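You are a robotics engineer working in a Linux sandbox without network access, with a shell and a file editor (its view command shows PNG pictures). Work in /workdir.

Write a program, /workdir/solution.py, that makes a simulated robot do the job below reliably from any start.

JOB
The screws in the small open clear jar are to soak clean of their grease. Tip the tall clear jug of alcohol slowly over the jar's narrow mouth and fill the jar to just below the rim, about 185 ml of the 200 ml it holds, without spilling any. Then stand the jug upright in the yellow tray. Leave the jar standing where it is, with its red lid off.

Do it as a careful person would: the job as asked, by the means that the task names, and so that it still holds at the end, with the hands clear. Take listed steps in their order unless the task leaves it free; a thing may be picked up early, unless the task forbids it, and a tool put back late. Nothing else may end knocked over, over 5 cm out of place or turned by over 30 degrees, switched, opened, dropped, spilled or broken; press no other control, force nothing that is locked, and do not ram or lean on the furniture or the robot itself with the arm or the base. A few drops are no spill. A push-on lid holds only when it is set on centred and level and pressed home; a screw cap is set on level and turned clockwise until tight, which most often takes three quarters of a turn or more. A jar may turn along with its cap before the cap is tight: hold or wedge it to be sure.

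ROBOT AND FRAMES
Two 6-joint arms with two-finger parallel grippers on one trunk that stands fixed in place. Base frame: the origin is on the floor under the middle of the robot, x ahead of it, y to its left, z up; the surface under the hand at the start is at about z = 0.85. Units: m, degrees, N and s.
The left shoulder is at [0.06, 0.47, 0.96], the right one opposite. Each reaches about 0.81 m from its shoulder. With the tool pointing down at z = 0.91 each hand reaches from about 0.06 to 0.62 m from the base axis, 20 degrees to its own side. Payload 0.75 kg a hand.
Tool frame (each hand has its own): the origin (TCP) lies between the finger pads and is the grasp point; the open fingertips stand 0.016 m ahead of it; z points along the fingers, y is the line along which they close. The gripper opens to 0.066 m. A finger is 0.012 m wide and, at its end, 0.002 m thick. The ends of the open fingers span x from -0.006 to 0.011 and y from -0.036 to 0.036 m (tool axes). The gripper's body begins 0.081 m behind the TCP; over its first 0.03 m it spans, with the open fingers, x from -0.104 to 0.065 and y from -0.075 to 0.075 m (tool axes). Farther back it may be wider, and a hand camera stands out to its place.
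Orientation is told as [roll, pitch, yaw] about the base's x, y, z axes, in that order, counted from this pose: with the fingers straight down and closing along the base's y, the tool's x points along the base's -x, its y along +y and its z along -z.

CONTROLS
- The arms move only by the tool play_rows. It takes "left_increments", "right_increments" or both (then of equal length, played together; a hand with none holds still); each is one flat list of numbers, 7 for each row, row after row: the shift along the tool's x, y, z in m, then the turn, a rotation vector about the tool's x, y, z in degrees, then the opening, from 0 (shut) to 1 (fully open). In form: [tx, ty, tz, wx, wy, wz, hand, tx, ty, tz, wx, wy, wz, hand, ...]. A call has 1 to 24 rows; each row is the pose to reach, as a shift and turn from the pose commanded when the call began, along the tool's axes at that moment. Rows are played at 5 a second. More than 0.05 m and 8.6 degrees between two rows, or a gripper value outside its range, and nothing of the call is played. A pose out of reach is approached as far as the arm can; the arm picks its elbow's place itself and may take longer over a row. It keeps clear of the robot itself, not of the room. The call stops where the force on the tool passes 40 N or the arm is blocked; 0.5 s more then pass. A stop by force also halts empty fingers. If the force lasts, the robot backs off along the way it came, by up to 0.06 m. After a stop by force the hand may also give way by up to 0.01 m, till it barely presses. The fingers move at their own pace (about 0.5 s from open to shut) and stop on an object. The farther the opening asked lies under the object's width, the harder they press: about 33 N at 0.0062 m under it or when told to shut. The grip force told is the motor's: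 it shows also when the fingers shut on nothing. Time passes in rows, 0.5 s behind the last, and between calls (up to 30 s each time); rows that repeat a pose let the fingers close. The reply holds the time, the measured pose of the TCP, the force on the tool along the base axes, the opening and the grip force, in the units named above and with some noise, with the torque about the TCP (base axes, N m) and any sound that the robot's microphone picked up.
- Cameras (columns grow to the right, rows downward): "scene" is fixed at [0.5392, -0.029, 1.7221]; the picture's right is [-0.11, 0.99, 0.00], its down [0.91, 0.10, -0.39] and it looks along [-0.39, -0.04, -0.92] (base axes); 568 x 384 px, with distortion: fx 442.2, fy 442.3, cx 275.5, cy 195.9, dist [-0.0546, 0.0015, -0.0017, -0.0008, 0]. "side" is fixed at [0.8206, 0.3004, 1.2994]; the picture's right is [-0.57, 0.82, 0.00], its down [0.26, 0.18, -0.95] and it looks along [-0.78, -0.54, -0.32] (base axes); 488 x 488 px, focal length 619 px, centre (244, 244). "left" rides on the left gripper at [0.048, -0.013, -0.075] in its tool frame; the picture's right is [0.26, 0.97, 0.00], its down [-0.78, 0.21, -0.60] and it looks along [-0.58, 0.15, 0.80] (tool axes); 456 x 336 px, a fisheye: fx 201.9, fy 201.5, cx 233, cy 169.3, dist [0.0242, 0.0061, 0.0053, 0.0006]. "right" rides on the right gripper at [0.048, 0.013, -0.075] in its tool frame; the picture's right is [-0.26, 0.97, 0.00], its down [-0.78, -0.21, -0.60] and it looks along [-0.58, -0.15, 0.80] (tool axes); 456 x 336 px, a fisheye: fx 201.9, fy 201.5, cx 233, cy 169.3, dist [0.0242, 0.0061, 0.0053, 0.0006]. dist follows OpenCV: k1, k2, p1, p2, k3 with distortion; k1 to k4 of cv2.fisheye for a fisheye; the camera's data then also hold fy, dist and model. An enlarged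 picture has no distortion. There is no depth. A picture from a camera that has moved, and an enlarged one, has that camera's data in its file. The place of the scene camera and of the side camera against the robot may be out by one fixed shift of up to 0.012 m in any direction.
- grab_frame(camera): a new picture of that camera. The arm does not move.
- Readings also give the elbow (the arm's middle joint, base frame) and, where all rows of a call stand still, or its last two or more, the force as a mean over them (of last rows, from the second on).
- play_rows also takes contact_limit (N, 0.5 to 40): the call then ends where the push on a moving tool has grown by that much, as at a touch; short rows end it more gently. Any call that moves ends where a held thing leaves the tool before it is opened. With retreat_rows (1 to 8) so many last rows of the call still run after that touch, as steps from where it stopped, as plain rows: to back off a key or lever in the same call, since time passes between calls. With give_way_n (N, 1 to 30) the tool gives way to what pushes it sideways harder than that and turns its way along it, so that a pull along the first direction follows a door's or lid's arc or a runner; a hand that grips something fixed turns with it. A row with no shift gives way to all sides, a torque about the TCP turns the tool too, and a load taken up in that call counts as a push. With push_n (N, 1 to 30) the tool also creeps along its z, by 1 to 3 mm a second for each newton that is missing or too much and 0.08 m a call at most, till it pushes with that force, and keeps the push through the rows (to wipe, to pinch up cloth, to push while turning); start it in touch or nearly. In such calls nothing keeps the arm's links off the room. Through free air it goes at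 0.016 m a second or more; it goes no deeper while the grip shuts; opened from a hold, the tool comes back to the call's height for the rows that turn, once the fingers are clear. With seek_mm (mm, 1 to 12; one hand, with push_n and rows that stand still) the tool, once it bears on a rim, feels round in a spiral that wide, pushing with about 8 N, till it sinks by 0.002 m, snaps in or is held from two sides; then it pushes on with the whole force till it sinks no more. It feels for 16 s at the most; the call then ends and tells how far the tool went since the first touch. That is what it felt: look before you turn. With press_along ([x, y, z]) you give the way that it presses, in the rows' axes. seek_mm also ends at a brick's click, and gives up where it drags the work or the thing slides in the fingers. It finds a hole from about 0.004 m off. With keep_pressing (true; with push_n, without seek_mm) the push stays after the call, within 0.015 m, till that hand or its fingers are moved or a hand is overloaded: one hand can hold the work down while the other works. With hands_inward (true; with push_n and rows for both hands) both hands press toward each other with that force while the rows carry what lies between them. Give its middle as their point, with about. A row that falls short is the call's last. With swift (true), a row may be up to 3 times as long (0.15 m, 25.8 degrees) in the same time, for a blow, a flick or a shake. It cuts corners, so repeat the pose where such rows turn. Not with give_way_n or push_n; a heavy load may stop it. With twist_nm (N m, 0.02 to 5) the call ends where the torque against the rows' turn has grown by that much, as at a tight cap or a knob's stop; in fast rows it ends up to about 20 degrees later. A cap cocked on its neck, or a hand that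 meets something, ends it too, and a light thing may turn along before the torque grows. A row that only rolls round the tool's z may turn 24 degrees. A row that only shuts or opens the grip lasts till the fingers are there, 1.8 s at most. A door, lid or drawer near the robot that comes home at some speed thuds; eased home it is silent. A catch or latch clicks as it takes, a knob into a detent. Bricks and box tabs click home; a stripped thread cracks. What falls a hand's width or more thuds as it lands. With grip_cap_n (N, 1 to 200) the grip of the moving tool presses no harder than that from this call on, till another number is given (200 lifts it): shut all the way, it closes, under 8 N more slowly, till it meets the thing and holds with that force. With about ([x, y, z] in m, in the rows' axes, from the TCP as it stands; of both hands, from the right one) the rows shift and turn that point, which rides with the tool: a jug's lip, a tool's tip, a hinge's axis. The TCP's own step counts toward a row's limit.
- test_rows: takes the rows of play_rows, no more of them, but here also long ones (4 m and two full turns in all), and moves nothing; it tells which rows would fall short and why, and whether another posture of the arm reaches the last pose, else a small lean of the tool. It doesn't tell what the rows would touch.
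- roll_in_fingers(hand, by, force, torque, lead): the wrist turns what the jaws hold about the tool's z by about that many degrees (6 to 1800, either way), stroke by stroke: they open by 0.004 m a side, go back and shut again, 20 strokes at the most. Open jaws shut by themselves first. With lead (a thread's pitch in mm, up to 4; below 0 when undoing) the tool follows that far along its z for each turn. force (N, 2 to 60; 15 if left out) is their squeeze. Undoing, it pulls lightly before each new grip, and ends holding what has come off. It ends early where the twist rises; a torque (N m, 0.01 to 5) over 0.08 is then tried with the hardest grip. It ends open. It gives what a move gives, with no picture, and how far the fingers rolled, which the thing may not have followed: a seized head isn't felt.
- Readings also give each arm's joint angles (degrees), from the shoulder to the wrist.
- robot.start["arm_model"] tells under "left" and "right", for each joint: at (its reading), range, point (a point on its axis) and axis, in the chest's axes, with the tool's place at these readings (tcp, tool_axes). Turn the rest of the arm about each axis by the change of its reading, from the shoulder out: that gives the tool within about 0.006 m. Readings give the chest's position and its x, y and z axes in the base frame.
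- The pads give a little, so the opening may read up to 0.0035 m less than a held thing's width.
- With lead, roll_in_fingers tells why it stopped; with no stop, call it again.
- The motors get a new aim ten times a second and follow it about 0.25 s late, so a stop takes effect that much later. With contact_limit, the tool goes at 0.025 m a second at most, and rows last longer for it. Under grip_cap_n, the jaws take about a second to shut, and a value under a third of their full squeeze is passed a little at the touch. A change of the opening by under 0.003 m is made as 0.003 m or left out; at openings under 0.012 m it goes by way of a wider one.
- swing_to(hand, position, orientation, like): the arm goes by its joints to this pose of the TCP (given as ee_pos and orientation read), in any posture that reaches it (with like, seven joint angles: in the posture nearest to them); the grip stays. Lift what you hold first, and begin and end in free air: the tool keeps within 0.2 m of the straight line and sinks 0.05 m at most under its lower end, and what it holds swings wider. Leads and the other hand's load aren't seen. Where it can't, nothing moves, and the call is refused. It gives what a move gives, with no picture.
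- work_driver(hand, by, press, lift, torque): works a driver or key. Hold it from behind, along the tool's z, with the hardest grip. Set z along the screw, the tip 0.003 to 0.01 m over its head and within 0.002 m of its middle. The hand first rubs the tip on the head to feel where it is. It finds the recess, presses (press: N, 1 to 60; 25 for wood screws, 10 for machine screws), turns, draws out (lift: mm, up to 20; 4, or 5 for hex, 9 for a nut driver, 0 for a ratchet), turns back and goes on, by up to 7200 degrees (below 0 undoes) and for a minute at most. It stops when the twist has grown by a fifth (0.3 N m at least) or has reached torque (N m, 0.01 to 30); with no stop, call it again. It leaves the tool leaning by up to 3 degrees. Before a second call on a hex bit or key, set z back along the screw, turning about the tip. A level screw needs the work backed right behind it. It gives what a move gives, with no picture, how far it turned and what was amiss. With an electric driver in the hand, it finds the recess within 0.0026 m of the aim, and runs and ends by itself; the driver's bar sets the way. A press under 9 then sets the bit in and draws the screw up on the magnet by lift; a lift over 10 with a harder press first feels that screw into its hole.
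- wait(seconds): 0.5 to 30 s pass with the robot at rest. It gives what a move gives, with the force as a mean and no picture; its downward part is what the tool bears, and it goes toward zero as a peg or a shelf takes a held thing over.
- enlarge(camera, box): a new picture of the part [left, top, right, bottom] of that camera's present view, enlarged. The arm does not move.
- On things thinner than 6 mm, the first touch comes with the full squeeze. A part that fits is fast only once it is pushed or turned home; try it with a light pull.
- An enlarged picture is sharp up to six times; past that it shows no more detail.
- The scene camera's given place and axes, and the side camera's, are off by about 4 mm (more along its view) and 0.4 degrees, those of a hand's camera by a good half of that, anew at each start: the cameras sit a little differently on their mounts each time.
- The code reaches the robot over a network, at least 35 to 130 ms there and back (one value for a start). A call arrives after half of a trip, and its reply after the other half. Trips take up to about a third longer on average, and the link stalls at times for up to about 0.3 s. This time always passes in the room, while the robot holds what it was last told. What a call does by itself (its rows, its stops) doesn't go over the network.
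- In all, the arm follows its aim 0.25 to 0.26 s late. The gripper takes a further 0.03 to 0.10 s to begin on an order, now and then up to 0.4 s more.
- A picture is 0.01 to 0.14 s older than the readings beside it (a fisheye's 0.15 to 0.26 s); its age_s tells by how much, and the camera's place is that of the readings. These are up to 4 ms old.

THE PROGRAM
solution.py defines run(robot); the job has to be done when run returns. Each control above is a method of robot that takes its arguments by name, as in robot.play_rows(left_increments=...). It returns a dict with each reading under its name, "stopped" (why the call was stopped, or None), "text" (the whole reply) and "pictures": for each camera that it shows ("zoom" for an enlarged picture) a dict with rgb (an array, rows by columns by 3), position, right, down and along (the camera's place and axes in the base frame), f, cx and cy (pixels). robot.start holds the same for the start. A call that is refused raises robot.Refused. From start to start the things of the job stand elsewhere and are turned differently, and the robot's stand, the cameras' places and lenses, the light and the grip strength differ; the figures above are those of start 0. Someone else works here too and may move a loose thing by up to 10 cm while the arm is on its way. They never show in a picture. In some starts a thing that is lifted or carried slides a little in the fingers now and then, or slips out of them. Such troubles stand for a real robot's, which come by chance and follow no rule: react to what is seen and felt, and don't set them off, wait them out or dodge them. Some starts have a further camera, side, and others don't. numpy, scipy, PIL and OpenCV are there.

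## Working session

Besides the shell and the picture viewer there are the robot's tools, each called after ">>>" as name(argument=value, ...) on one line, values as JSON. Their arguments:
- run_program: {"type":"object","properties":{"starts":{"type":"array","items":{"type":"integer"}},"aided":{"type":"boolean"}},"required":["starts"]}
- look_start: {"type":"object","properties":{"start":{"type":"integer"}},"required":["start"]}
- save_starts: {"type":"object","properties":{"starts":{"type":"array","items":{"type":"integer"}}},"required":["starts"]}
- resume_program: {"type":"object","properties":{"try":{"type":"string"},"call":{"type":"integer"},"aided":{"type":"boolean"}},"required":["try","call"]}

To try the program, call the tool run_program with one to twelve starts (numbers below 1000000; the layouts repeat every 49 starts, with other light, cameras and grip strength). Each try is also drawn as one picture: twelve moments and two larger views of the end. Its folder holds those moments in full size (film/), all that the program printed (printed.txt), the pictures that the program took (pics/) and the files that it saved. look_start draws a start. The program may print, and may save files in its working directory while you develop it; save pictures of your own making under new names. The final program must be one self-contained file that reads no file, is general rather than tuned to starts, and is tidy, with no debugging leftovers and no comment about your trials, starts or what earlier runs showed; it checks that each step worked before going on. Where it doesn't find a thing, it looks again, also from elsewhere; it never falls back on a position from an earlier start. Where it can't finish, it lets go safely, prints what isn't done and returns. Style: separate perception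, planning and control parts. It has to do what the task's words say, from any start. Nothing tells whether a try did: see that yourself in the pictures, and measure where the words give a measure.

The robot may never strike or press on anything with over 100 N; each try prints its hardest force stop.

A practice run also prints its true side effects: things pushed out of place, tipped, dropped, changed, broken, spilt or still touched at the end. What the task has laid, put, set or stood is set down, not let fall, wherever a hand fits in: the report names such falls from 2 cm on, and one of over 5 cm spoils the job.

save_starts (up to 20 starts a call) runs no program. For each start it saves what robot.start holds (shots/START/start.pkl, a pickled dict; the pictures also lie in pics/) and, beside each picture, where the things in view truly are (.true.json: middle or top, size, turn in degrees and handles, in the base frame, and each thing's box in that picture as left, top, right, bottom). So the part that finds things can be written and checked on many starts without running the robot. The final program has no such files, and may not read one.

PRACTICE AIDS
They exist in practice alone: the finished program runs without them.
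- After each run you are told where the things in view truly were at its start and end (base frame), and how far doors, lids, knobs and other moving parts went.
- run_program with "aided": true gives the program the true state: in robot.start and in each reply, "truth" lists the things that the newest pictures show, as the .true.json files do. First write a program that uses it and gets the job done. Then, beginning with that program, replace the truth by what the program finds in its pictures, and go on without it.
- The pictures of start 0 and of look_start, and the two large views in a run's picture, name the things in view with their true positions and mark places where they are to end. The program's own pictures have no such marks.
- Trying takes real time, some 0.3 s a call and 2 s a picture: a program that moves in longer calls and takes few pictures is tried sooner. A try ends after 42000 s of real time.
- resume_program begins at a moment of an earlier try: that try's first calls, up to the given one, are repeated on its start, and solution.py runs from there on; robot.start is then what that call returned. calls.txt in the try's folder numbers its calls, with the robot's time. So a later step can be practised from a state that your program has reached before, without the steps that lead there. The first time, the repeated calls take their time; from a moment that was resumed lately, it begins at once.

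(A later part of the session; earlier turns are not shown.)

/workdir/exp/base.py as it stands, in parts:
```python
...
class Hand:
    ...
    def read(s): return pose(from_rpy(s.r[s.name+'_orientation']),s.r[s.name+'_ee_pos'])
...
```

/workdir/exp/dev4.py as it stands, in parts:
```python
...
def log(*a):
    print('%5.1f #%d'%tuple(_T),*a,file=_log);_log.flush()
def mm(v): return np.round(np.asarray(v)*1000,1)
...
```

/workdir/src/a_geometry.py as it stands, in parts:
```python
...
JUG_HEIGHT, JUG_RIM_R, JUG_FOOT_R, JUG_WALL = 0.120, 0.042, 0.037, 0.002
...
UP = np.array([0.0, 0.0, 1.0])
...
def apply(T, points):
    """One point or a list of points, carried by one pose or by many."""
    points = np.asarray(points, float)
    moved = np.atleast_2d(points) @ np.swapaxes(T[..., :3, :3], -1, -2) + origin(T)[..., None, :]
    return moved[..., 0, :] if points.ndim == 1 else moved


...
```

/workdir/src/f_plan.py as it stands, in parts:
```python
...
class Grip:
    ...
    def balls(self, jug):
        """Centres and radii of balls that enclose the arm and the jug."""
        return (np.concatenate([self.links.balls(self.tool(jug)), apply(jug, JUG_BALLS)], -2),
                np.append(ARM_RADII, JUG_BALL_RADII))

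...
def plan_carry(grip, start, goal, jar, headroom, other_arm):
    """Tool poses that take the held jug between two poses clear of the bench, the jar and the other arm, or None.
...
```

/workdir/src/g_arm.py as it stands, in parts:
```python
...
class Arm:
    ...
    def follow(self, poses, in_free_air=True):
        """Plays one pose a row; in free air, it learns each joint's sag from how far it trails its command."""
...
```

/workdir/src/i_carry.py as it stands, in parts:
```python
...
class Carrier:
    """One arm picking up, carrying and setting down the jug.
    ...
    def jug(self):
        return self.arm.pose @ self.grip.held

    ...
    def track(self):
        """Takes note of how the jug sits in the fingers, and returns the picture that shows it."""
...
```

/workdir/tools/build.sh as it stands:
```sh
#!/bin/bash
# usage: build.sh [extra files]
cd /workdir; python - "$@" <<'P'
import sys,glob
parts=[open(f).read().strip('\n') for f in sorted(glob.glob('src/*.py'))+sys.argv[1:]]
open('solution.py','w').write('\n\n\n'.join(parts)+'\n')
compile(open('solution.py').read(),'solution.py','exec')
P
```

>>> run_program(starts=[41,45,28,17,22,3,35,38,44,27], aided=true)

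```text
start 41: the program ran to its end; ended at 143 s after 122 calls; force stops 0; side effects: alcohol jug tipped; spilled 253 ml or g; spilled 253 ml, and the words allow no drop; alcohol jug was dropped, not set down; something was spilt; picture: runs/023_start41/film.png
truly, at the start (base frame, m): alcohol jug middle [0.433, -0.167, 0.91], turned -97.0 degrees; screw jar middle [0.438, 0.048, 0.891], turned -176.0 degrees; kitting tray floor top [0.289, -0.075, 0.853], turned 93.0 degrees; kitting tray middle [0.289, -0.075, 0.865], turned 93.0 degrees; hub bearing middle [0.56, 0.41, 0.875], slid to 0.0 (shut 0.0, open 0.006); lid middle [0.35, 0.3, 0.857], turned -90.0 degrees; wheel hub middle [0.56, 0.41, 0.861], turned -90.0 degrees; hub bearing middle [0.58, 0.325, 0.875], slid to 0.0 (shut 0.0, open 0.006); cable lug middle [0.562, 0.605, 0.856], turned -78.0 degrees; wheel hub middle [0.58, 0.325, 0.861], turned -90.0 degrees; power bank middle [0.55, -0.22, 0.86], turned 10.0 degrees; cable lug middle [0.55, 0.68, 0.856], turned -90.0 degrees; crimper ram middle [0.78, 0.47, 1.014], slid to -0.0 (shut 0.0, open 0.047); power bank middle [0.56, -0.07, 0.86], turned -10.0 degrees; crimper lever middle [0.806, 0.427, 1.125], turned to -0.0 degrees (shut 0.0, open 75.0); battery drawer middle [0.39, -0.271, 0.743], slid to 0.0 (shut 0.0, open 0.32)
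truly, at the end (base frame, m): alcohol jug middle [0.413, -0.025, 0.89], turned -89.0 degrees; screw jar middle [0.439, 0.049, 0.891], turned -166.0 degrees; kitting tray floor top [0.282, -0.077, 0.853], turned 94.0 degrees; lid middle [0.35, 0.3, 0.857], turned -90.0 degrees; hub bearing middle [0.56, 0.41, 0.875], slid to 0.0 (shut 0.0, open 0.006); wheel hub middle [0.56, 0.41, 0.861], turned -90.0 degrees
truly, parts that move: hub bearing slides from 0 (shut) to 6 (open) mm: 0 at the start, 0 to 0 on the way, 0 at the end; crimper ram slides from 0 (shut) to 47 (open) mm: -0 at the start, -0 to -0 on the way, -0 at the end; crimper lever turns from 0 (shut) to 75 (open) degrees: -0 at the start, -0 to -0 on the way, -0 at the end; battery drawer slides from 0 (shut) to 320 (open) mm: 0 at the start, 0 to 0 on the way, 0 at the end; load stand ram slides from 0 (shut) to 60 (open) mm: -0 at the start, -0 to -0 on the way, -0 at the end; wheel drawer slides from 0 (shut) to 320 (open) mm: 0 at the start, 0 to 0 on the way, 0 at the end; load stand lever turns from 0 (shut) to 75 (open) degrees: -0 at the start, -0 to -0 on the way, -0 at the end; load stand zero button slides from 0 (shut) to 3 (open) mm: -0 at the start, -0 to -0 on the way, -0 at the end
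A step failed, because the jug has slid too far in the fingers
A step failed, because the right arm was stopped (stopped in row 12 (right hand): the held thing left the tool; the commanded pose is now the measured one)
A step failed, because no camera shows the jug
A step failed, because no camera shows the jug
Not done: the jar holds only about 0 ml.
Not as asked: the jug slipped out of the fingers, and alcohol may have been spilt.
Not done: the jug is not seen standing in the tray.

start 45: the program ran to its end; ended at 100 s after 92 calls; force stops 0; side effects: none; picture: runs/023_start45/film.png
truly, at the start (base frame, m): alcohol jug middle [0.294, -0.31, 0.91], turned -143.0 degrees; screw jar middle [0.466, -0.086, 0.891], turned 173.0 degrees; kitting tray floor top [0.316, -0.102, 0.853], turned -78.0 degrees; hub bearing middle [0.56, 0.36, 0.875], slid to 0.0 (shut 0.0, open 0.006); cable lug middle [0.562, 0.555, 0.856], turned -78.0 degrees; wheel hub middle [0.56, 0.36, 0.861], turned -90.0 degrees; lid middle [0.35, 0.25, 0.857], turned -90.0 degrees; cable lug middle [0.55, 0.63, 0.856], turned -90.0 degrees; hub bearing middle [0.58, 0.275, 0.875], slid to 0.0 (shut 0.0, open 0.006); power bank middle [0.55, -0.27, 0.86], turned 10.0 degrees; wheel hub middle [0.58, 0.275, 0.861], turned -90.0 degrees; kitting tray middle [0.316, -0.102, 0.865], turned -78.0 degrees; crimper ram middle [0.78, 0.42, 1.014], slid to -0.0 (shut 0.0, open 0.047); battery drawer middle [0.39, -0.321, 0.743], slid to 0.0 (shut 0.0, open 0.32); crimper lever middle [0.806, 0.377, 1.125], turned to -0.0 degrees (shut 0.0, open 75.0)
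truly, at the end (base frame, m): alcohol jug middle [0.315, -0.099, 0.914], turned -126.0 degrees; screw jar middle [0.466, -0.086, 0.891], turned 173.0 degrees; kitting tray floor top [0.316, -0.102, 0.853], turned -78.0 degrees; lid middle [0.35, 0.25, 0.857], turned -90.0 degrees; hub bearing middle [0.56, 0.36, 0.875], slid to 0.0 (shut 0.0, open 0.006); cable lug middle [0.562, 0.555, 0.856], turned -78.0 degrees
truly, parts that move: hub bearing slides from 0 (shut) to 6 (open) mm: 0 at the start, 0 to 0 on the way, 0 at the end; crimper ram slides from 0 (shut) to 47 (open) mm: -0 at the start, -0 to -0 on the way, -0 at the end; battery drawer slides from 0 (shut) to 320 (open) mm: 0 at the start, 0 to 0 on the way, 0 at the end; crimper lever turns from 0 (shut) to 75 (open) degrees: -0 at the start, -0 to -0 on the way, -0 at the end; wheel drawer slides from 0 (shut) to 320 (open) mm: 0 at the start, 0 to 0 on the way, 0 at the end; frame drawer slides from 0 (shut) to 320 (open) mm: 0 at the start, 0 to 0 on the way, 0 at the end; load stand ram slides from 0 (shut) to 60 (open) mm: -0 at the start, -0 to -0 on the way, -0 at the end; load stand zero button slides from 0 (shut) to 3 (open) mm: -0 at the start, -0 to -0 on the way, -0 at the end
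Done: the jar holds about 190 ml and the jug stands in the tray.

start 28: the program ran to its end; ended at 243 s after 208 calls; force stops 0; side effects: spilled 2 ml, and the words allow no drop; picture: runs/023_start28/film.png
truly, at the start (base frame, m): alcohol jug middle [0.401, -0.178, 0.91], turned -134.0 degrees; screw jar middle [0.479, 0.173, 0.891], turned 74.0 degrees; kitting tray floor top [0.319, 0.043, 0.853], turned 69.0 degrees; kitting tray middle [0.319, 0.043, 0.865], turned 69.0 degrees; lid middle [0.35, 0.3, 0.857], turned -90.0 degrees; test cube middle [0.55, 0.15, 0.865], turned -80.0 degrees; power bank middle [0.56, -0.07, 0.86], turned -10.0 degrees; test cube middle [0.58, 0.08, 0.865], turned -105.0 degrees; power bank middle [0.55, -0.22, 0.86], turned 10.0 degrees; hub bearing middle [0.58, 0.325, 0.875], slid to 0.0 (shut 0.0, open 0.006)
truly, at the end (base frame, m): alcohol jug middle [0.313, 0.043, 0.914], turned -60.0 degrees; screw jar middle [0.479, 0.174, 0.891], turned 75.0 degrees; kitting tray floor top [0.319, 0.043, 0.853], turned 69.0 degrees; lid middle [0.35, 0.3, 0.857], turned -90.0 degrees; hub bearing middle [0.56, 0.41, 0.875], slid to 0.0 (shut 0.0, open 0.006); wheel hub middle [0.56, 0.41, 0.861], turned -90.0 degrees
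truly, parts that move: hub bearing slides from 0 (shut) to 6 (open) mm: 0 at the start, 0 to 0 on the way, 0 at the end; battery drawer slides from 0 (shut) to 320 (open) mm: 0 at the start, 0 to 0 on the way, 0 at the end; wheel drawer slides from 0 (shut) to 320 (open) mm: 0 at the start, 0 to 0 on the way, 0 at the end; load stand ram slides from 0 (shut) to 60 (open) mm: -0 at the start, -0 to -0 on the way, -0 at the end; load stand zero button slides from 0 (shut) to 3 (open) mm: -0 at the start, -0 to -0 on the way, -0 at the end; frame drawer slides from 0 (shut) to 320 (open) mm: 0 at the start, 0 to 0 on the way, 0 at the end; arbor press ram slides from 0 (shut) to 60 (open) mm: -0 at the start, -0 to -0 on the way, -0 at the end; load stand lever turns from 0 (shut) to 75 (open) degrees: -0 at the start, -0 to -0 on the way, -0 at the end
A step failed, because the jug has slid too far in the fingers
Pouring from another direction, because a move of the left arm was refused (row 1 steps farther than a row can; nothing moved)
Done: the jar holds about 184 ml and the jug stands in the tray.

start 17: the program ran to its end; ended at 252 s after 207 calls; force stops 0; side effects: none; picture: runs/023_start17/film.png
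truly, at the start (base frame, m): alcohol jug middle [0.482, 0.003, 0.91], turned 162.0 degrees; screw jar middle [0.449, 0.124, 0.891], turned -2.0 degrees; kitting tray floor top [0.325, 0.055, 0.853], turned -90.0 degrees; kitting tray middle [0.325, 0.055, 0.865], turned -90.0 degrees; power bank middle [0.61, 0.13, 0.86], turned -10.0 degrees; battery drawer middle [0.44, -0.071, 0.743], slid to 0.0 (shut 0.0, open 0.32); lid middle [0.4, 0.5, 0.857], turned -90.0 degrees; power bank middle [0.6, -0.02, 0.86], turned 10.0 degrees; test cube middle [0.6, 0.35, 0.865], turned -80.0 degrees; test cube middle [0.63, 0.28, 0.865], turned -105.0 degrees
truly, at the end (base frame, m): alcohol jug middle [0.324, 0.053, 0.914], turned 142.0 degrees; screw jar middle [0.449, 0.124, 0.891], turned -1.0 degrees; kitting tray floor top [0.325, 0.055, 0.853], turned -90.0 degrees; lid middle [0.4, 0.5, 0.857], turned -90.0 degrees
truly, parts that move: battery drawer slides from 0 (shut) to 320 (open) mm: 0 at the start, 0 to 0 on the way, 0 at the end; hub bearing slides from 0 (shut) to 6 (open) mm: 0 at the start, 0 to 0 on the way, 0 at the end; arbor press ram slides from 0 (shut) to 60 (open) mm: -0 at the start, -0 to -0 on the way, -0 at the end; arbor press lever turns from 0 (shut) to 75 (open) degrees: -0 at the start, -0 to -0 on the way, -0 at the end; load stand ram slides from 0 (shut) to 60 (open) mm: -0 at the start, -0 to -0 on the way, -0 at the end; wheel drawer slides from 0 (shut) to 320 (open) mm: 0 at the start, 0 to 0 on the way, 0 at the end; load stand zero button slides from 0 (shut) to 3 (open) mm: -0 at the start, -0 to -0 on the way, -0 at the end; load stand lever turns from 0 (shut) to 75 (open) degrees: -0 at the start, -0 to -0 on the way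, -0 at the end
A step failed, because the jug has slid too far in the fingers
A step failed, because the jug has slid too far in the fingers
A step failed, because the jug has slid too far in the fingers
Done: the jar holds about 187 ml and the jug stands in the tray.

start 22: the program ran to its end; ended at 253 s after 202 calls; force stops 0; side effects: none; picture: runs/023_start22/film.png
truly, at the start (base frame, m): alcohol jug middle [0.471, -0.259, 0.91], turned -110.0 degrees; screw jar middle [0.468, 0.1, 0.891], turned -99.0 degrees; kitting tray floor top [0.407, -0.09, 0.853], turned 18.0 degrees; kitting tray middle [0.407, -0.09, 0.865], turned 18.0 degrees; lid middle [0.4, 0.25, 0.857], turned -90.0 degrees; hub bearing middle [0.61, 0.36, 0.875], slid to 0.0 (shut 0.0, open 0.006); cable lug middle [0.612, 0.555, 0.856], turned -78.0 degrees; wheel hub middle [0.61, 0.36, 0.861], turned -90.0 degrees; cable lug middle [0.6, 0.63, 0.856], turned -90.0 degrees; hub bearing middle [0.63, 0.275, 0.875], slid to 0.0 (shut 0.0, open 0.006); wheel hub middle [0.63, 0.275, 0.861], turned -90.0 degrees; power bank middle [0.6, -0.27, 0.86], turned 10.0 degrees; power bank middle [0.61, -0.12, 0.86], turned -10.0 degrees; battery drawer middle [0.44, -0.321, 0.743], slid to 0.0 (shut 0.0, open 0.32)
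truly, at the end (base frame, m): alcohol jug middle [0.404, -0.09, 0.914], turned -56.0 degrees; screw jar middle [0.468, 0.1, 0.891], turned -99.0 degrees; kitting tray floor top [0.407, -0.09, 0.853], turned 18.0 degrees; lid middle [0.4, 0.25, 0.857], turned -90.0 degrees
truly, parts that move: hub bearing slides from 0 (shut) to 6 (open) mm: 0 at the start, 0 to 0 on the way, 0 at the end; battery drawer slides from 0 (shut) to 320 (open) mm: 0 at the start, 0 to 0 on the way, 0 at the end; load stand ram slides from 0 (shut) to 60 (open) mm: -0 at the start, -0 to -0 on the way, -0 at the end; wheel drawer slides from 0 (shut) to 320 (open) mm: 0 at the start, 0 to 0 on the way, 0 at the end; load stand lever turns from 0 (shut) to 75 (open) degrees: -0 at the start, -0 to -0 on the way, -0 at the end; load stand zero button slides from 0 (shut) to 3 (open) mm: -0 at the start, -0 to -0 on the way, -0 at the end; arbor press ram slides from 0 (shut) to 60 (open) mm: -0 at the start, -0 to -0 on the way, -0 at the end; arbor press lever turns from 0 (shut) to 75 (open) degrees: -0 at the start, -0 to -0 on the way, -0 at the end
A step failed, because the jug is not where it stood
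A step failed, because the jug has slid too far in the fingers
Done: the jar holds about 189 ml and the jug stands in the tray.

start 3: the program ran to its end; ended at 156 s after 122 calls; force stops 0; side effects: none; picture: runs/023_start3/film.png
truly, at the start (base frame, m): alcohol jug middle [0.423, -0.183, 0.91], turned 179.0 degrees; screw jar middle [0.468, 0.099, 0.891], turned 122.0 degrees; kitting tray floor top [0.281, -0.109, 0.853], turned 95.0 degrees; kitting tray middle [0.281, -0.109, 0.865], turned 95.0 degrees; lid middle [0.35, 0.25, 0.857], turned -90.0 degrees; power bank middle [0.55, -0.27, 0.86], turned 10.0 degrees; power bank middle [0.56, -0.12, 0.86], turned -10.0 degrees; test cube middle [0.55, 0.1, 0.865], turned -80.0 degrees; test cube middle [0.58, 0.03, 0.865], turned -105.0 degrees; battery drawer middle [0.39, -0.321, 0.743], slid to 0.0 (shut 0.0, open 0.32); hub bearing middle [0.58, 0.275, 0.875], slid to 0.0 (shut 0.0, open 0.006)
truly, at the end (base frame, m): alcohol jug middle [0.277, -0.066, 0.914], turned -131.0 degrees; screw jar middle [0.468, 0.099, 0.891], turned 122.0 degrees; kitting tray floor top [0.281, -0.109, 0.853], turned 95.0 degrees; lid middle [0.35, 0.25, 0.857], turned -90.0 degrees; hub bearing middle [0.56, 0.36, 0.875], slid to 0.0 (shut 0.0, open 0.006); cable lug middle [0.562, 0.555, 0.856], turned -78.0 degrees; wheel hub middle [0.56, 0.36, 0.861], turned -90.0 degrees
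truly, parts that move: battery drawer slides from 0 (shut) to 320 (open) mm: 0 at the start, 0 to 0 on the way, 0 at the end; hub bearing slides from 0 (shut) to 6 (open) mm: 0 at the start, 0 to 0 on the way, 0 at the end; load stand ram slides from 0 (shut) to 60 (open) mm: -0 at the start, -0 to -0 on the way, -0 at the end; load stand zero button slides from 0 (shut) to 3 (open) mm: -0 at the start, -0 to -0 on the way, -0 at the end; load stand lever turns from 0 (shut) to 75 (open) degrees: -0 at the start, -0 to -0 on the way, -0 at the end; wheel drawer slides from 0 (shut) to 320 (open) mm: 0 at the start, 0 to 0 on the way, 0 at the end; arbor press ram slides from 0 (shut) to 60 (open) mm: -0 at the start, -0 to -0 on the way, -0 at the end; crimper lever turns from 0 (shut) to 75 (open) degrees: -0 at the start, -0 to -0 on the way, -0 at the end
Done: the jar holds about 182 ml and the jug stands in the tray.

start 35: the program ran to its end; ended at 212 s after 167 calls; force stops 0; side effects: none; picture: runs/023_start35/film.png
truly, at the start (base frame, m): alcohol jug middle [0.443, -0.109, 0.91], turned 16.0 degrees; screw jar middle [0.413, 0.108, 0.891], turned -120.0 degrees; kitting tray floor top [0.275, 0.005, 0.853], turned -90.0 degrees; kitting tray middle [0.275, 0.005, 0.865], turned -90.0 degrees; lid middle [0.35, 0.25, 0.857], turned -90.0 degrees; test cube middle [0.55, 0.1, 0.865], turned -80.0 degrees; power bank middle [0.56, -0.12, 0.86], turned -10.0 degrees; test cube middle [0.58, 0.03, 0.865], turned -105.0 degrees; power bank middle [0.55, -0.27, 0.86], turned 10.0 degrees; hub bearing middle [0.58, 0.275, 0.875], slid to 0.0 (shut 0.0, open 0.006); wheel hub middle [0.58, 0.275, 0.861], turned -90.0 degrees
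truly, at the end (base frame, m): alcohol jug middle [0.267, -0.001, 0.914], turned 80.0 degrees; screw jar middle [0.413, 0.108, 0.891], turned -120.0 degrees; kitting tray floor top [0.275, 0.005, 0.853], turned -90.0 degrees; lid middle [0.35, 0.25, 0.857], turned -90.0 degrees; hub bearing middle [0.56, 0.36, 0.875], slid to 0.0 (shut 0.0, open 0.006); cable lug middle [0.562, 0.555, 0.856], turned -78.0 degrees; wheel hub middle [0.56, 0.36, 0.861], turned -90.0 degrees
truly, parts that move: hub bearing slides from 0 (shut) to 6 (open) mm: 0 at the start, 0 to 0 on the way, 0 at the end; load stand ram slides from 0 (shut) to 60 (open) mm: -0 at the start, -0 to -0 on the way, -0 at the end; battery drawer slides from 0 (shut) to 320 (open) mm: 0 at the start, 0 to 0 on the way, 0 at the end; load stand lever turns from 0 (shut) to 75 (open) degrees: -0 at the start, -0 to -0 on the way, -0 at the end; arbor press ram slides from 0 (shut) to 60 (open) mm: -0 at the start, -0 to -0 on the way, -0 at the end; wheel drawer slides from 0 (shut) to 320 (open) mm: 0 at the start, 0 to 0 on the way, 0 at the end; load stand zero button slides from 0 (shut) to 3 (open) mm: -0 at the start, -0 to -0 on the way, -0 at the end; crimper lever turns from 0 (shut) to 75 (open) degrees: -0 at the start, -0 to -0 on the way, -0 at the end
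Done: the jar holds about 182 ml and the jug stands in the tray.

start 38: the program ran to its end; ended at 219 s after 166 calls; force stops 0; side effects: none; picture: runs/023_start38/film.png
truly, at the start (base frame, m): alcohol jug middle [0.429, -0.179, 0.91], turned -87.0 degrees; screw jar middle [0.502, 0.183, 0.891], turned -31.0 degrees; kitting tray floor top [0.321, -0.004, 0.853], turned 88.0 degrees; kitting tray middle [0.321, -0.004, 0.865], turned 88.0 degrees; lid middle [0.4, 0.25, 0.857], turned -90.0 degrees; test cube middle [0.6, 0.1, 0.865], turned -80.0 degrees; test cube middle [0.63, 0.03, 0.865], turned -105.0 degrees; power bank middle [0.61, -0.12, 0.86], turned -10.0 degrees
truly, at the end (base frame, m): alcohol jug middle [0.319, -0.009, 0.914], turned -27.0 degrees; screw jar middle [0.502, 0.183, 0.891], turned -31.0 degrees; kitting tray floor top [0.321, -0.004, 0.853], turned 88.0 degrees; lid middle [0.4, 0.25, 0.857], turned -90.0 degrees
truly, parts that move: battery drawer slides from 0 (shut) to 320 (open) mm: 0 at the start, 0 to 0 on the way, 0 at the end; wheel drawer slides from 0 (shut) to 320 (open) mm: 0 at the start, 0 to 0 on the way, 0 at the end; load stand zero button slides from 0 (shut) to 3 (open) mm: -0 at the start, -0 to -0 on the way, -0 at the end; load stand ram slides from 0 (shut) to 60 (open) mm: -0 at the start, -0 to -0 on the way, -0 at the end; frame drawer slides from 0 (shut) to 320 (open) mm: 0 at the start, 0 to 0 on the way, 0 at the end; hub bearing slides from 0 (shut) to 6 (open) mm: 0 at the start, 0 to 0 on the way, 0 at the end; arbor press ram slides from 0 (shut) to 60 (open) mm: -0 at the start, -0 to -0 on the way, -0 at the end; arbor press lever turns from 0 (shut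) to 75 (open) degrees: -0 at the start, -0 to -0 on the way, -0 at the end
Done: the jar holds about 184 ml and the jug stands in the tray.

start 44: the program ran to its end; ended at 93 s after 85 calls; force stops 0; side effects: none; picture: runs/023_start44/film.png
truly, at the start (base frame, m): alcohol jug middle [0.34, -0.298, 0.91], turned 24.0 degrees; screw jar middle [0.422, 0.054, 0.891], turned -153.0 degrees; kitting tray floor top [0.275, -0.117, 0.853], turned -90.0 degrees; hub bearing middle [0.56, 0.36, 0.875], slid to 0.0 (shut 0.0, open 0.006); cable lug middle [0.562, 0.555, 0.856], turned -78.0 degrees; kitting tray middle [0.275, -0.117, 0.865], turned -90.0 degrees; wheel hub middle [0.56, 0.36, 0.861], turned -90.0 degrees; lid middle [0.35, 0.25, 0.857], turned -90.0 degrees; cable lug middle [0.55, 0.63, 0.856], turned -90.0 degrees; hub bearing middle [0.58, 0.275, 0.875], slid to 0.0 (shut 0.0, open 0.006); power bank middle [0.55, -0.27, 0.86], turned 10.0 degrees; wheel hub middle [0.58, 0.275, 0.861], turned -90.0 degrees; crimper ram middle [0.78, 0.42, 1.014], slid to -0.0 (shut 0.0, open 0.047); battery drawer middle [0.39, -0.321, 0.743], slid to 0.0 (shut 0.0, open 0.32); crimper lever middle [0.806, 0.377, 1.125], turned to -0.0 degrees (shut 0.0, open 75.0); power bank middle [0.56, -0.12, 0.86], turned -10.0 degrees
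truly, at the end (base frame, m): alcohol jug middle [0.277, -0.121, 0.914], turned 56.0 degrees; screw jar middle [0.422, 0.054, 0.891], turned -153.0 degrees; kitting tray floor top [0.275, -0.117, 0.853], turned -90.0 degrees; lid middle [0.35, 0.25, 0.857], turned -90.0 degrees; hub bearing middle [0.56, 0.36, 0.875], slid to 0.0 (shut 0.0, open 0.006); cable lug middle [0.562, 0.555, 0.856], turned -78.0 degrees
truly, parts that move: hub bearing slides from 0 (shut) to 6 (open) mm: 0 at the start, 0 to 0 on the way, 0 at the end; crimper ram slides from 0 (shut) to 47 (open) mm: -0 at the start, -0 to -0 on the way, -0 at the end; battery drawer slides from 0 (shut) to 320 (open) mm: 0 at the start, 0 to 0 on the way, 0 at the end; crimper lever turns from 0 (shut) to 75 (open) degrees: -0 at the start, -0 to -0 on the way, -0 at the end; wheel drawer slides from 0 (shut) to 320 (open) mm: 0 at the start, 0 to 0 on the way, 0 at the end; frame drawer slides from 0 (shut) to 320 (open) mm: 0 at the start, 0 to 0 on the way, 0 at the end; load stand zero button slides from 0 (shut) to 3 (open) mm: -0 at the start, -0 to -0 on the way, -0 at the end; load stand ram slides from 0 (shut) to 60 (open) mm: -0 at the start, -0 to -0 on the way, -0 at the end
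Done: the jar holds about 186 ml and the jug stands in the tray.

start 27: the program ran to its end; ended at 98 s after 86 calls; force stops 0; side effects: none; picture: runs/023_start27/film.png
truly, at the start (base frame, m): alcohol jug middle [0.402, -0.328, 0.91], turned 46.0 degrees; screw jar middle [0.528, -0.049, 0.891], turned 33.0 degrees; kitting tray floor top [0.351, -0.151, 0.853], turned 91.0 degrees; kitting tray middle [0.351, -0.151, 0.865], turned 91.0 degrees; cable lug middle [0.612, 0.505, 0.856], turned -78.0 degrees; cable lug middle [0.6, 0.58, 0.856], turned -90.0 degrees; power bank middle [0.6, -0.32, 0.86], turned 10.0 degrees; hub bearing middle [0.61, 0.31, 0.875], slid to 0.0 (shut 0.0, open 0.006); wheel hub middle [0.61, 0.31, 0.861], turned -90.0 degrees; lid middle [0.4, 0.2, 0.857], turned -90.0 degrees; battery drawer middle [0.44, -0.371, 0.743], slid to 0.0 (shut 0.0, open 0.32); power bank middle [0.61, -0.17, 0.86], turned -10.0 degrees; hub bearing middle [0.63, 0.225, 0.875], slid to 0.0 (shut 0.0, open 0.006); wheel hub middle [0.63, 0.225, 0.861], turned -90.0 degrees
truly, at the end (base frame, m): alcohol jug middle [0.347, -0.142, 0.914], turned 77.0 degrees; screw jar middle [0.528, -0.05, 0.891], turned 33.0 degrees; kitting tray floor top [0.351, -0.151, 0.853], turned 91.0 degrees; lid middle [0.4, 0.2, 0.857], turned -90.0 degrees; kitting tray middle [0.351, -0.151, 0.865], turned 91.0 degrees
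truly, parts that move: hub bearing slides from 0 (shut) to 6 (open) mm: 0 at the start, 0 to 0 on the way, 0 at the end; battery drawer slides from 0 (shut) to 320 (open) mm: 0 at the start, 0 to 0 on the way, 0 at the end; wheel drawer slides from 0 (shut) to 320 (open) mm: 0 at the start, 0 to 0 on the way, 0 at the end; load stand ram slides from 0 (shut) to 60 (open) mm: -0 at the start, -0 to -0 on the way, -0 at the end; frame drawer slides from 0 (shut) to 320 (open) mm: 0 at the start, 0 to 0 on the way, 0 at the end; load stand zero button slides from 0 (shut) to 3 (open) mm: -0 at the start, -0 to -0 on the way, -0 at the end; load stand lever turns from 0 (shut) to 75 (open) degrees: -0 at the start, -0 to -0 on the way, -0 at the end; arbor press ram slides from 0 (shut) to 60 (open) mm: -0 at the start, -0 to -0 on the way, -0 at the end
Done: the jar holds about 185 ml and the jug stands in the tray.
```

```bash
cd /workdir; echo == 41; grep -v -E "fit_jug|search_jug" runs/023_start41/log.txt | cut -c1-175 | head -62
```

```text
== 41
  2.2 #1 follow left n 8 err [ 1.  -0.8  1.5] 0.4 ease 14 z 1.1518 F 13 (0.01s)
  5.7 #2 follow right n 14 err [ 1.  -2.1 -0.1] 0.7 ease 14 z 1.1502 F 12 (0.01s)
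  5.7 #5 find_tray [279.7 -68.7 888. ] share 1.00  (0.37s)
  5.7 #7 survey jug [ 428.  -162.6  970. ] jar [433.4  54.3 917. ] tray [279.7 -68.7 888. ] (1.17s)
  5.7 #7 plan_leg right lean 20 pours True tray True (1.32s)
 13.0 #8 follow right n 18 err [-3.8  2.8  0.6] 0.4 ease 15 z 1.0568 F 15 (0.01s)
 13.0 #9 jug_surface 55.0 V 270 score 0.45 (0.01s)
 15.8 #10 follow right n 8 err [-2.7  2.   0.2] 0.5 ease 52 z 0.9962 F 16 (0.01s)
 15.8 #11 jug_surface 57.0 V 260 score 0.42 (0.01s)
 15.8 #11 reach_for offset [ 7.2 -2.7 -0.2] errors [ 0.8 -0.  -0.  -0.1 -1.6 -0.2] (0.40s)
 18.6 #12 follow right n 9 err [-0.2 -0.6  1. ] 0.2 ease 43 z 0.9428 F 6 (0.01s)
 21.7 #16 search_held_jug [-0.6 -0.2  2.7] q 0.60 (0.58s)
 21.7 #16 track centre [ -1.9 -41.7 -28.2] axis [-0.341 -0.025 -0.94 ] depth 28.2 q 0.60 gap 0.006 tilt 1.0 1 (0.61s)
 24.1 #17 follow right n 5 err [-0.3 -1.3 -5.5] 1.0 ease 43 z 0.9580 F 13 (0.01s)
 24.1 #18 track centre [ -2.  -41.6 -28.1] axis [-0.341 -0.025 -0.94 ] depth 28.1 q 0.59 gap 0.006 tilt 1.4 1 (0.03s)
 25.4 #19 follow right n 2 err [ 0.7 -1.1 -2.4] 0.5 ease 48 z 0.9622 F 13 (0.00s)
 25.4 #20 track centre [ -2.  -41.7 -28. ] axis [-0.34  -0.026 -0.94 ] depth 28.1 q 0.59 gap 0.006 tilt 1.7 2 (0.03s)
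 25.4 #21 track centre [ -2.  -41.7 -28. ] axis [-0.34  -0.025 -0.94 ] depth 28.1 q 0.59 gap 0.006 tilt 1.7 2 (0.03s)
 25.4 #23 plan_stopover [432.2 -62.7 969.8] (0.00s)
 28.9 #24 follow right n 8 err [-2.  -0.9  1.2] 0.5 ease 42 z 0.9680 F 21 (0.05s)
 28.9 #25 search_held_jug [  6.3   3.7 -25.3] q 0.52 (0.61s)
 28.9 #25 track centre [  0.2 -44.1  -1.9] axis [-0.368 -0.05  -0.928] depth 3.9 q 0.52 gap 0.0043 tilt 2.5 2 (0.64s)
 28.9 #25 take_places SETBACK the jug has slid too far in the fingers
 28.9 #26 track centre [  0.2 -44.   -1.9] axis [-0.369 -0.049 -0.928] depth 3.9 q 0.52 gap 0.0043 tilt 2.4 2 (0.07s)
 31.4 #27 follow right n 5 err [ 1.  -0.4 -2. ] 0.4 ease 36 z 0.9910 F 12 (0.03s)
 31.4 #28 track centre [  0.2 -43.9  -2.1] axis [-0.368 -0.047 -0.929] depth 4.0 q 0.52 gap 0.0043 tilt 2.6 2 (0.04s)
 33.2 #29 follow right n 3 err [-0.3  1.1 -0.4] 0.2 ease 38 z 0.9874 F 25 (0.01s)
 33.2 #30 track centre [  0.2 -44.   -2.1] axis [-0.368 -0.046 -0.929] depth 3.9 q 0.52 gap 0.0043 tilt 0.3 1 (0.04s)
 34.5 #31 follow right n 2 err [-0.2  1.4  0.8] 0.5 ease 43 z 0.9827 F 4 (0.01s)
 34.5 #32 track centre [  0.2 -44.   -2. ] axis [-0.369 -0.047 -0.928] depth 3.8 q 0.51 gap 0.0043 tilt 0.5 1 (0.03s)
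 36.0 #33 follow right n 3 err [ 0.5 -0.8  0.8] 0.2 ease 44 z 0.9782 F 5 (0.01s)
 37.3 #34 follow right n 3 err [-0.4  0.1  0.8] 0.2 ease 45 z 0.9731 F 5 (0.01s)
 38.5 #35 follow right n 3 err [-0.4  0.7  0.6] 0.2 ease 46 z 0.9679 F 5 (0.01s)
 39.8 #36 follow right n 3 err [0.8 0.6 3. ] 0.3 ease 47 z 0.9653 F 8 (0.01s)
 41.0 #37 follow right n 3 err [0.9 2.2 7.1] 0.9 ease 48 z 0.9645 F 19 (0.01s)
 46.2 #40 follow right n 5 err [-0.9  0.3  4.9] 0.4 ease 41 z 0.9993 F 9 (0.01s)
 47.9 #41 follow right n 5 err [-0.4  0.4  2.3] 0.3 ease 41 z 1.0657 F 9 (0.01s)
 47.9 #41 let_go  (0.02s)
 47.9 #41 set_down at [440.2 -70.6 968.3] vs plan [ 0.2  4.4 -1.7] (0.10s)
 52.9 #42 follow right n 22 err [ 3.4 -0.9 -1.4] 1.1 ease 14 z 1.1491 F 13 (0.01s)
 52.9 #45 find_tray [279.5 -68.6 888.5] share 1.00  (0.38s)
 52.9 #47 survey jug [441.3 -69.6 970. ] jar [433.4  54.3 917. ] tray [279.5 -68.6 888.5] (1.30s)
 52.9 #47 plan_leg right lean 10 pours True tray True (1.23s)
 61.3 #48 follow right n 23 err [-4.8  2.9  2. ] 0.3 ease 13 z 1.0634 F 24 (0.01s)
 61.3 #49 jug_surface 57.5 V 258 score 0.46 (0.01s)
 63.7 #50 follow right n 7 err [-1.9  1.8  2. ] 0.2 ease 15 z 0.9985 F 5 (0.01s)
 63.7 #51 jug_surface 58.0 V 256 score 0.57 (0.01s)
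 63.7 #51 reach_for offset [ 7.9 -2.6 -0.2] errors [ 0.8  0.  -0.  -0.3 -1.8  0.3] (0.42s)
 66.7 #52 follow right n 10 err [-0.9  1.1  0.8] 0.4 ease 24 z 0.9396 F 7 (0.01s)
 70.0 #56 search_held_jug [0.9 2.1 2.2] q 0.54 (0.60s)
 70.0 #56 track centre [ -0.3 -44.  -30.6] axis [-0.178 -0.02  -0.984] depth 31.0 q 0.54 gap 0.0028 tilt 1.0 1 (0.64s)
 72.4 #57 follow right n 5 err [ 0.8 -3.  -5.8] 1.3 ease 33 z 0.9548 F 12 (0.01s)
 72.4 #58 track centre [ -0.6 -43.8 -30.9] axis [-0.176 -0.015 -0.984] depth 31.2 q 0.53 gap 0.0027 tilt 1.4 1 (0.03s)
 73.6 #59 follow right n 2 err [ 0.6 -1.8 -1.8] 0.6 ease 32 z 0.9590 F 12 (0.00s)
 73.6 #60 track centre [ -0.6 -43.7 -31. ] axis [-0.175 -0.015 -0.984] depth 31.2 q 0.53 gap 0.0027 tilt 1.7 1 (0.03s)
 73.6 #61 track centre [ -0.6 -43.7 -30.9] axis [-0.176 -0.014 -0.984] depth 31.1 q 0.53 gap 0.0027 tilt 1.7 1 (0.03s)
 73.6 #63 plan_stopover none (0.00s)
 77.8 #64 follow SETBACK the right arm was stopped (stopped in row 12 (right hand): the held thing left the tool; the commanded pose is now the measured one)
 77.8 #64 take_places SETBACK the right arm was stopped (stopped in row 12 (right hand): the held thing left the tool; the commanded pose is now the measured one)
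 80.3 #65 follow right n 9 err [ 2.  -4.6  5.6] 0.8 ease 8 z 1.1016 F 28 (0.07s)
 82.1 #66 follow right n 6 err [ 1.9 -1.3  2.9] 0.6 ease 8 z 1.1675 F 8 (0.03s)
 82.1 #66 let_go  (0.10s)
```

```bash
cd /workdir && echo == 28; grep -n -E "plan_leg|SETBACK|take_places|stopover" runs/023_start28/log.txt | cut -c1-200; awk '/take_places/{f=1} f' runs/023_start28/log.txt | grep -v -E "search_jug" | cut -c1-230 | head -48
```

```text
== 28
5:  9.0 #7 plan_leg right lean 20 pours False tray False (1.07s)
48: 53.9 #48 plan_leg right lean 20 pours False tray False (1.02s)
84: 99.9 #84 plan_leg left lean 20 pours True tray True (0.97s)
104:122.6 #103 plan_stopover none (0.00s)
111:141.5 #112 take_places yaw 90.0 skew -20 brim 53.0 seen [  7.3 -10.7   2.9] [-0.0106  0.0038  0.9999] eye 111 0.28 (0.60s)
129:154.1 #133 follow SETBACK a move of the left arm was refused (row 1 steps farther than a row can; nothing moved)
138:170.0 #145 plan_stopover none (0.00s)
143:181.5 #152 take_places yaw 110.0 skew -20 brim 60.4 seen [ 7.1 -9.6  2.6] [-0.0132  0.0041  0.9999] eye 95 0.28 (0.89s)
141.5 #112 take_places yaw 90.0 skew -20 brim 53.0 seen [  7.3 -10.7   2.9] [-0.0106  0.0038  0.9999] eye 111 0.28 (0.60s)
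144.0 #113 follow left n 6 err [-1.9 -0.3 -5.3] 1.0 ease 21 z 1.0080 F 24 (0.03s)
144.0 #114 track centre [ -1.6  39.3 -29.4] axis [-0.327  0.022 -0.945] depth 29.2 q 0.53 gap 0.0053 tilt 42.1 43 (0.03s)
144.0 #115 track centre [ -1.7  39.3 -29.4] axis [-0.327  0.022 -0.945] depth 29.2 q 0.53 gap 0.0053 tilt 42.1 43 (0.04s)
144.0 #117 measure 1 exp [  1.4   0.3  47.1  42.1] obs [ -4.2  -0.6  48.7  42.5] q0.53 -> [ -3.3  -2.8  47.8  42.4] gap 18.3 hand -2.5 above -4.5 43.6 q0.41 true 43 (0.67s)
146.9 #118 follow left n 6 err [-1.4 -0.7 -2.2] 0.6 ease 32 z 0.9972 F 23 (0.06s)
146.9 #119 track centre [ -1.7  39.1 -29.8] axis [-0.323  0.02  -0.946] depth 29.5 q 0.52 gap 0.0051 tilt 44.2 45 (0.04s)
146.9 #121 measure 1 exp [  0.6   1.4  34.4  44.5] obs [ -0.4   2.7  34.8  44.9] q0.56 -> [  0.6   0.2  33.8  44.6] gap 7.3 hand 1.0 above -3.9 45.1 q0.41 true 45 (0.44s)
148.9 #122 follow left n 4 err [-1.3 -0.8 -1.5] 0.2 ease 30 z 0.9906 F 22 (0.08s)
148.9 #123 track centre [ -1.7  39.2 -29.7] axis [-0.323  0.02  -0.946] depth 29.4 q 0.52 gap 0.0051 tilt 46.2 47 (0.05s)
148.9 #125 measure 1 exp [  0.2   1.2  24.7  46.6] obs [ -0.5   3.4  26.1  46.8] q0.57 -> [  0.5   1.1  25.2  46.7] gap 2.3 hand 2.0 above -1.9 47.4 q0.42 true 47 (0.51s)
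148.9 #125 plan_portion V 286 brim 53.0 start 46.7 peak 70.7 rows 18 amount 115 (0.00s)
154.1 #126 follow left n 18 err [ 0.2 -0.4 -1.9] 0.3 ease 26 z 0.9954 F 8 (0.31s)
154.1 #130 jar_content expected 115 seen 74 level -38.5 clear 0.28 (0.09s)
154.1 #131 search_held_jug [-3.4 -2.1 -1.9] q 0.56 (0.66s)
154.1 #131 track centre [  2.   40.8 -28. ] axis [-0.109  0.037 -0.993] depth 29.1 q 0.56 gap 0.0039 tilt 56.7 57 (0.71s)
154.1 #133 measure 1 exp [  1.6   9.0  13.5  57.1] obs [  0.3   7.6  17.0  56.2] q0.66 -> [  0.3   7.6  17.1  57.3] gap 1.9 hand 10.0 above 5.6 58.0 q0.49 true 57 (1.27s)
154.1 #133 plan_portion V 197 brim 61.7 start 57.3 peak 79.1 rows 17 amount 111 (0.00s)
154.1 #133 follow SETBACK a move of the left arm was refused (row 1 steps farther than a row can; nothing moved)
157.9 #134 follow left n 4 err [-1.   1.3  0.6] 0.3 ease 27 z 0.9923 F 18 (0.10s)
157.9 #138 jar_content expected 74 seen 74 level -38.5 clear 0.24 (0.06s)
157.9 #139 track centre [  1.9  40.8 -28.1] axis [-0.111  0.033 -0.993] depth 29.1 q 0.55 gap 0.0039 tilt 45.4 46 (0.05s)
157.9 #139 tilt after 46.1
161.4 #140 follow left n 8 err [1.8 1.2 2.7] 0.9 ease 1 z 1.0741 F 30 (0.10s)
161.4 #141 track centre [  3.1  41.  -27. ] axis [-0.096  0.035 -0.995] depth 28.0 q 0.56 gap 0.0037 tilt 27.8 28 (0.04s)
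165.8 #143 follow right n 18 err [-2.5  0.7  0.8] 0.7 ease 41 z 1.0996 F 15 (0.15s)
170.0 #144 follow right n 18 err [ 2.2 -3.  -0.9] 0.8 ease 14 z 1.1487 F 14 (0.12s)
170.0 #145 plan_stopover none (0.00s)
172.8 #146 follow left n 7 err [1.  0.4 0.1] 0.3 ease 1 z 1.0723 F 20 (0.11s)
172.8 #147 track centre [  3.   41.  -26.9] axis [-0.094  0.039 -0.995] depth 28.1 q 0.56 gap 0.0037 tilt 28.4 29 (0.04s)
177.2 #148 follow right n 18 err [-2.5  6.9  0.2] 0.7 ease 15 z 1.0958 F 17 (0.14s)
181.5 #149 follow right n 18 err [-6.6  3.9  3.6] 1.1 ease 35 z 1.0195 F 17 (0.11s)
181.5 #152 take_places yaw 110.0 skew -20 brim 60.4 seen [ 7.1 -9.6  2.6] [-0.0132  0.0041  0.9999] eye 95 0.28 (0.89s)
184.4 #153 follow left n 8 err [-1.3 -0.8 -1.3] 0.3 ease 23 z 1.0179 F 22 (0.07s)
184.4 #154 track centre [  3.8  40.9 -26.5] axis [-0.085  0.037 -0.996] depth 27.6 q 0.56 gap 0.0034 tilt 49.9 50 (0.04s)
184.4 #155 track centre [  3.8  40.9 -26.5] axis [-0.085  0.037 -0.996] depth 27.6 q 0.56 gap 0.0034 tilt 50.0 50 (0.04s)
184.4 #157 measure 1 exp [  0.7   2.2  44.0  50.0] obs [ -0.3   2.1  47.0  49.9] q0.59 -> [ -0.3   1.5  46.8  50.4] gap 22.3 hand 4.0 above -0.1 50.8 q0.58 true 50 (0.72s)
187.3 #158 follow left n 6 err [ 0.2 -0.9  0.9] 0.4 ease 29 z 1.0039 F 5 (0.09s)
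187.3 #159 track centre [  3.8  40.9 -26.5] axis [-0.086  0.035 -0.996] depth 27.5 q 0.55 gap 0.0034 tilt 51.9 52 (0.04s)
187.3 #161 measure 1 exp [  0.4  -0.4  30.3  52.4] obs [  0.1  -3.6  30.1  52.4] q0.61 -> [ -0.3  -0.9  31.0  52.5] gap 11.2 hand 1.0 above -2.1 52.7 q0.55 true 52 (0.49s)
189.4 #162 follow left n 4 err [ 0.2 -0.7 -1. ] 0.2 ease 27 z 0.9939 F 19 (0.09s)
189.4 #163 track centre [  3.8  40.9 -26.5] axis [-0.086  0.035 -0.996] depth 27.5 q 0.55 gap 0.0034 tilt 53.5 54 (0.04s)
189.4 #165 measure 1 exp [  0.7  -0.3  19.5  54.1] obs [  0.7   0.7  19.4  52.9] q0.59 -> [  0.9  -0.8  18.9  53.8] gap 1.3 hand 1.5 above -2.5 54.0 q0.54 true 54 (0.49s)
189.4 #165 plan_portion V 211 brim 60.4 start 53.8 peak 77.5 rows 18 amount 111 (0.00s)
194.4 #166 follow left n 18 err [-0.4  0.6 -2.2] 0.5 ease 25 z 0.9989 F 8 (0.23s)
194.4 #170 jar_content expected 185 seen 173 level -1.0 clear 0.26 (0.08s)
194.4 #171 track centre [  4.2  40.8 -26.7] axis [-0.085  0.028 -0.996] depth 27.4 q 0.53 gap 0.0033 tilt 65.6 66 (0.05s)
194.4 #173 measure 1 exp [  2.0   0.8  10.1  66.0] obs [  2.0   5.1  12.0  65.5] q0.69 -> [  2.4   1.0  10.5  65.9] gap -0.4 hand 3.0 above -0.5 65.9 q0.56 true 66 (0.47s)
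```

```bash
cd /workdir && cat > my/s2.py <<'E'
import glob,re,numpy as np
rows=[]
for d in sorted(glob.glob('runs/01[5-9]_start*')+glob.glob('runs/02*_start*')):
    try: L=open(d+'/log.txt').read().split('\n')
    except: continue
    last=None;armed=False;first=False
    for l in L:
        m=re.search(r'plan_leg (\w+) lean (\d+)',l)
        if m: hand,lean=m.groups()
        m=re.search(r'take_places yaw (\S+) skew (\S+)',l)
        if m: skew=int(m.group(2));first=True
        m=re.search(r'track centre \[(.*?)\] axis \[(.*?)\] depth (\S+) q \S+ gap (\S+)',l)
        if m:
            ax=np.array(m.group(2).split(),float);cur=(np.degrees(np.arcsin(-ax[0])),float(m.group(3)),float(m.group(4)))
            if armed: rows.append((int(lean),hand[0],skew,round(last[0],1),round(cur[0]-last[0],1),last[1],round(last[2]*1e3,1),V,d[5:]));armed=False
            last=cur
        m=re.search(r'plan_portion V (\d+)',l)
        if m and first: armed=True;first=False;V=int(m.group(1))
for lean in (0,10,20):
    R=[r for r in rows if r[0]==lean];print(lean,len(R),'median |d|',np.median([abs(r[4]) for r in R]))
    for r in sorted(R,key=lambda r:(r[1],r[2])):
        if lean==20 or abs(r[4])>2.5: print('  ',*r[1:])
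E
python my/s2.py
cat > exp/x24.py <<'E'
_stretches=stretches
def _carry(self,goal,checked=True):
    path=plan_carry(self.grip,self.jug(),goal,self.bench.jar+self.offset,self.headroom,self.other.links.balls(self.other.pose))
    for poses in _stretches(path,0.11,22.0):
        for k in range(0,len(poses),2):
            self.arm.follow(poses[k:k+2]);self.track();log('foot',mm(apply(self.jug(),-JUG_HEIGHT*UP)))
    raise RuntimeError('end of test')
Carrier.carry=_carry
plan_stopover=lambda *a:None
E
tools/build.sh exp/dev4.py exp/x24.py
```

```text
0 50 median |d| 0.1
10 15 median |d| 0.1
20 15 median |d| 0.1
   l -20 18.8 -12.6 29.4 5.1 286 023_start28
   l -20 4.9 -0.1 27.5 3.4 211 023_start28
   l 0 15.5 -0.1 27.1 3.0 296 015_start11
   l 0 19.0 0.1 29.1 5.5 291 023_start3
   l 20 20.4 -0.1 25.6 4.5 315 019_start24
   r -50 18.7 -2.3 28.3 4.0 318 015_start24
   r -50 18.5 -1.4 27.8 5.3 310 016_start32
   r -50 17.2 0.0 22.6 3.7 319 017_start24
   r -50 18.7 0.1 28.4 4.5 318 018_start24
   r -50 20.2 -0.1 24.7 4.0 317 020_start24
   r -35 17.0 -0.1 27.5 4.2 258 015_start30
   r -35 18.5 0.0 26.6 5.3 325 017_start29
   r -35 18.8 -0.3 25.7 5.3 325 019_start29
   r -20 17.3 -0.1 14.7 2.9 239 015_start1
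   r -20 15.6 -0.1 28.8 3.2 258 015_start21
```

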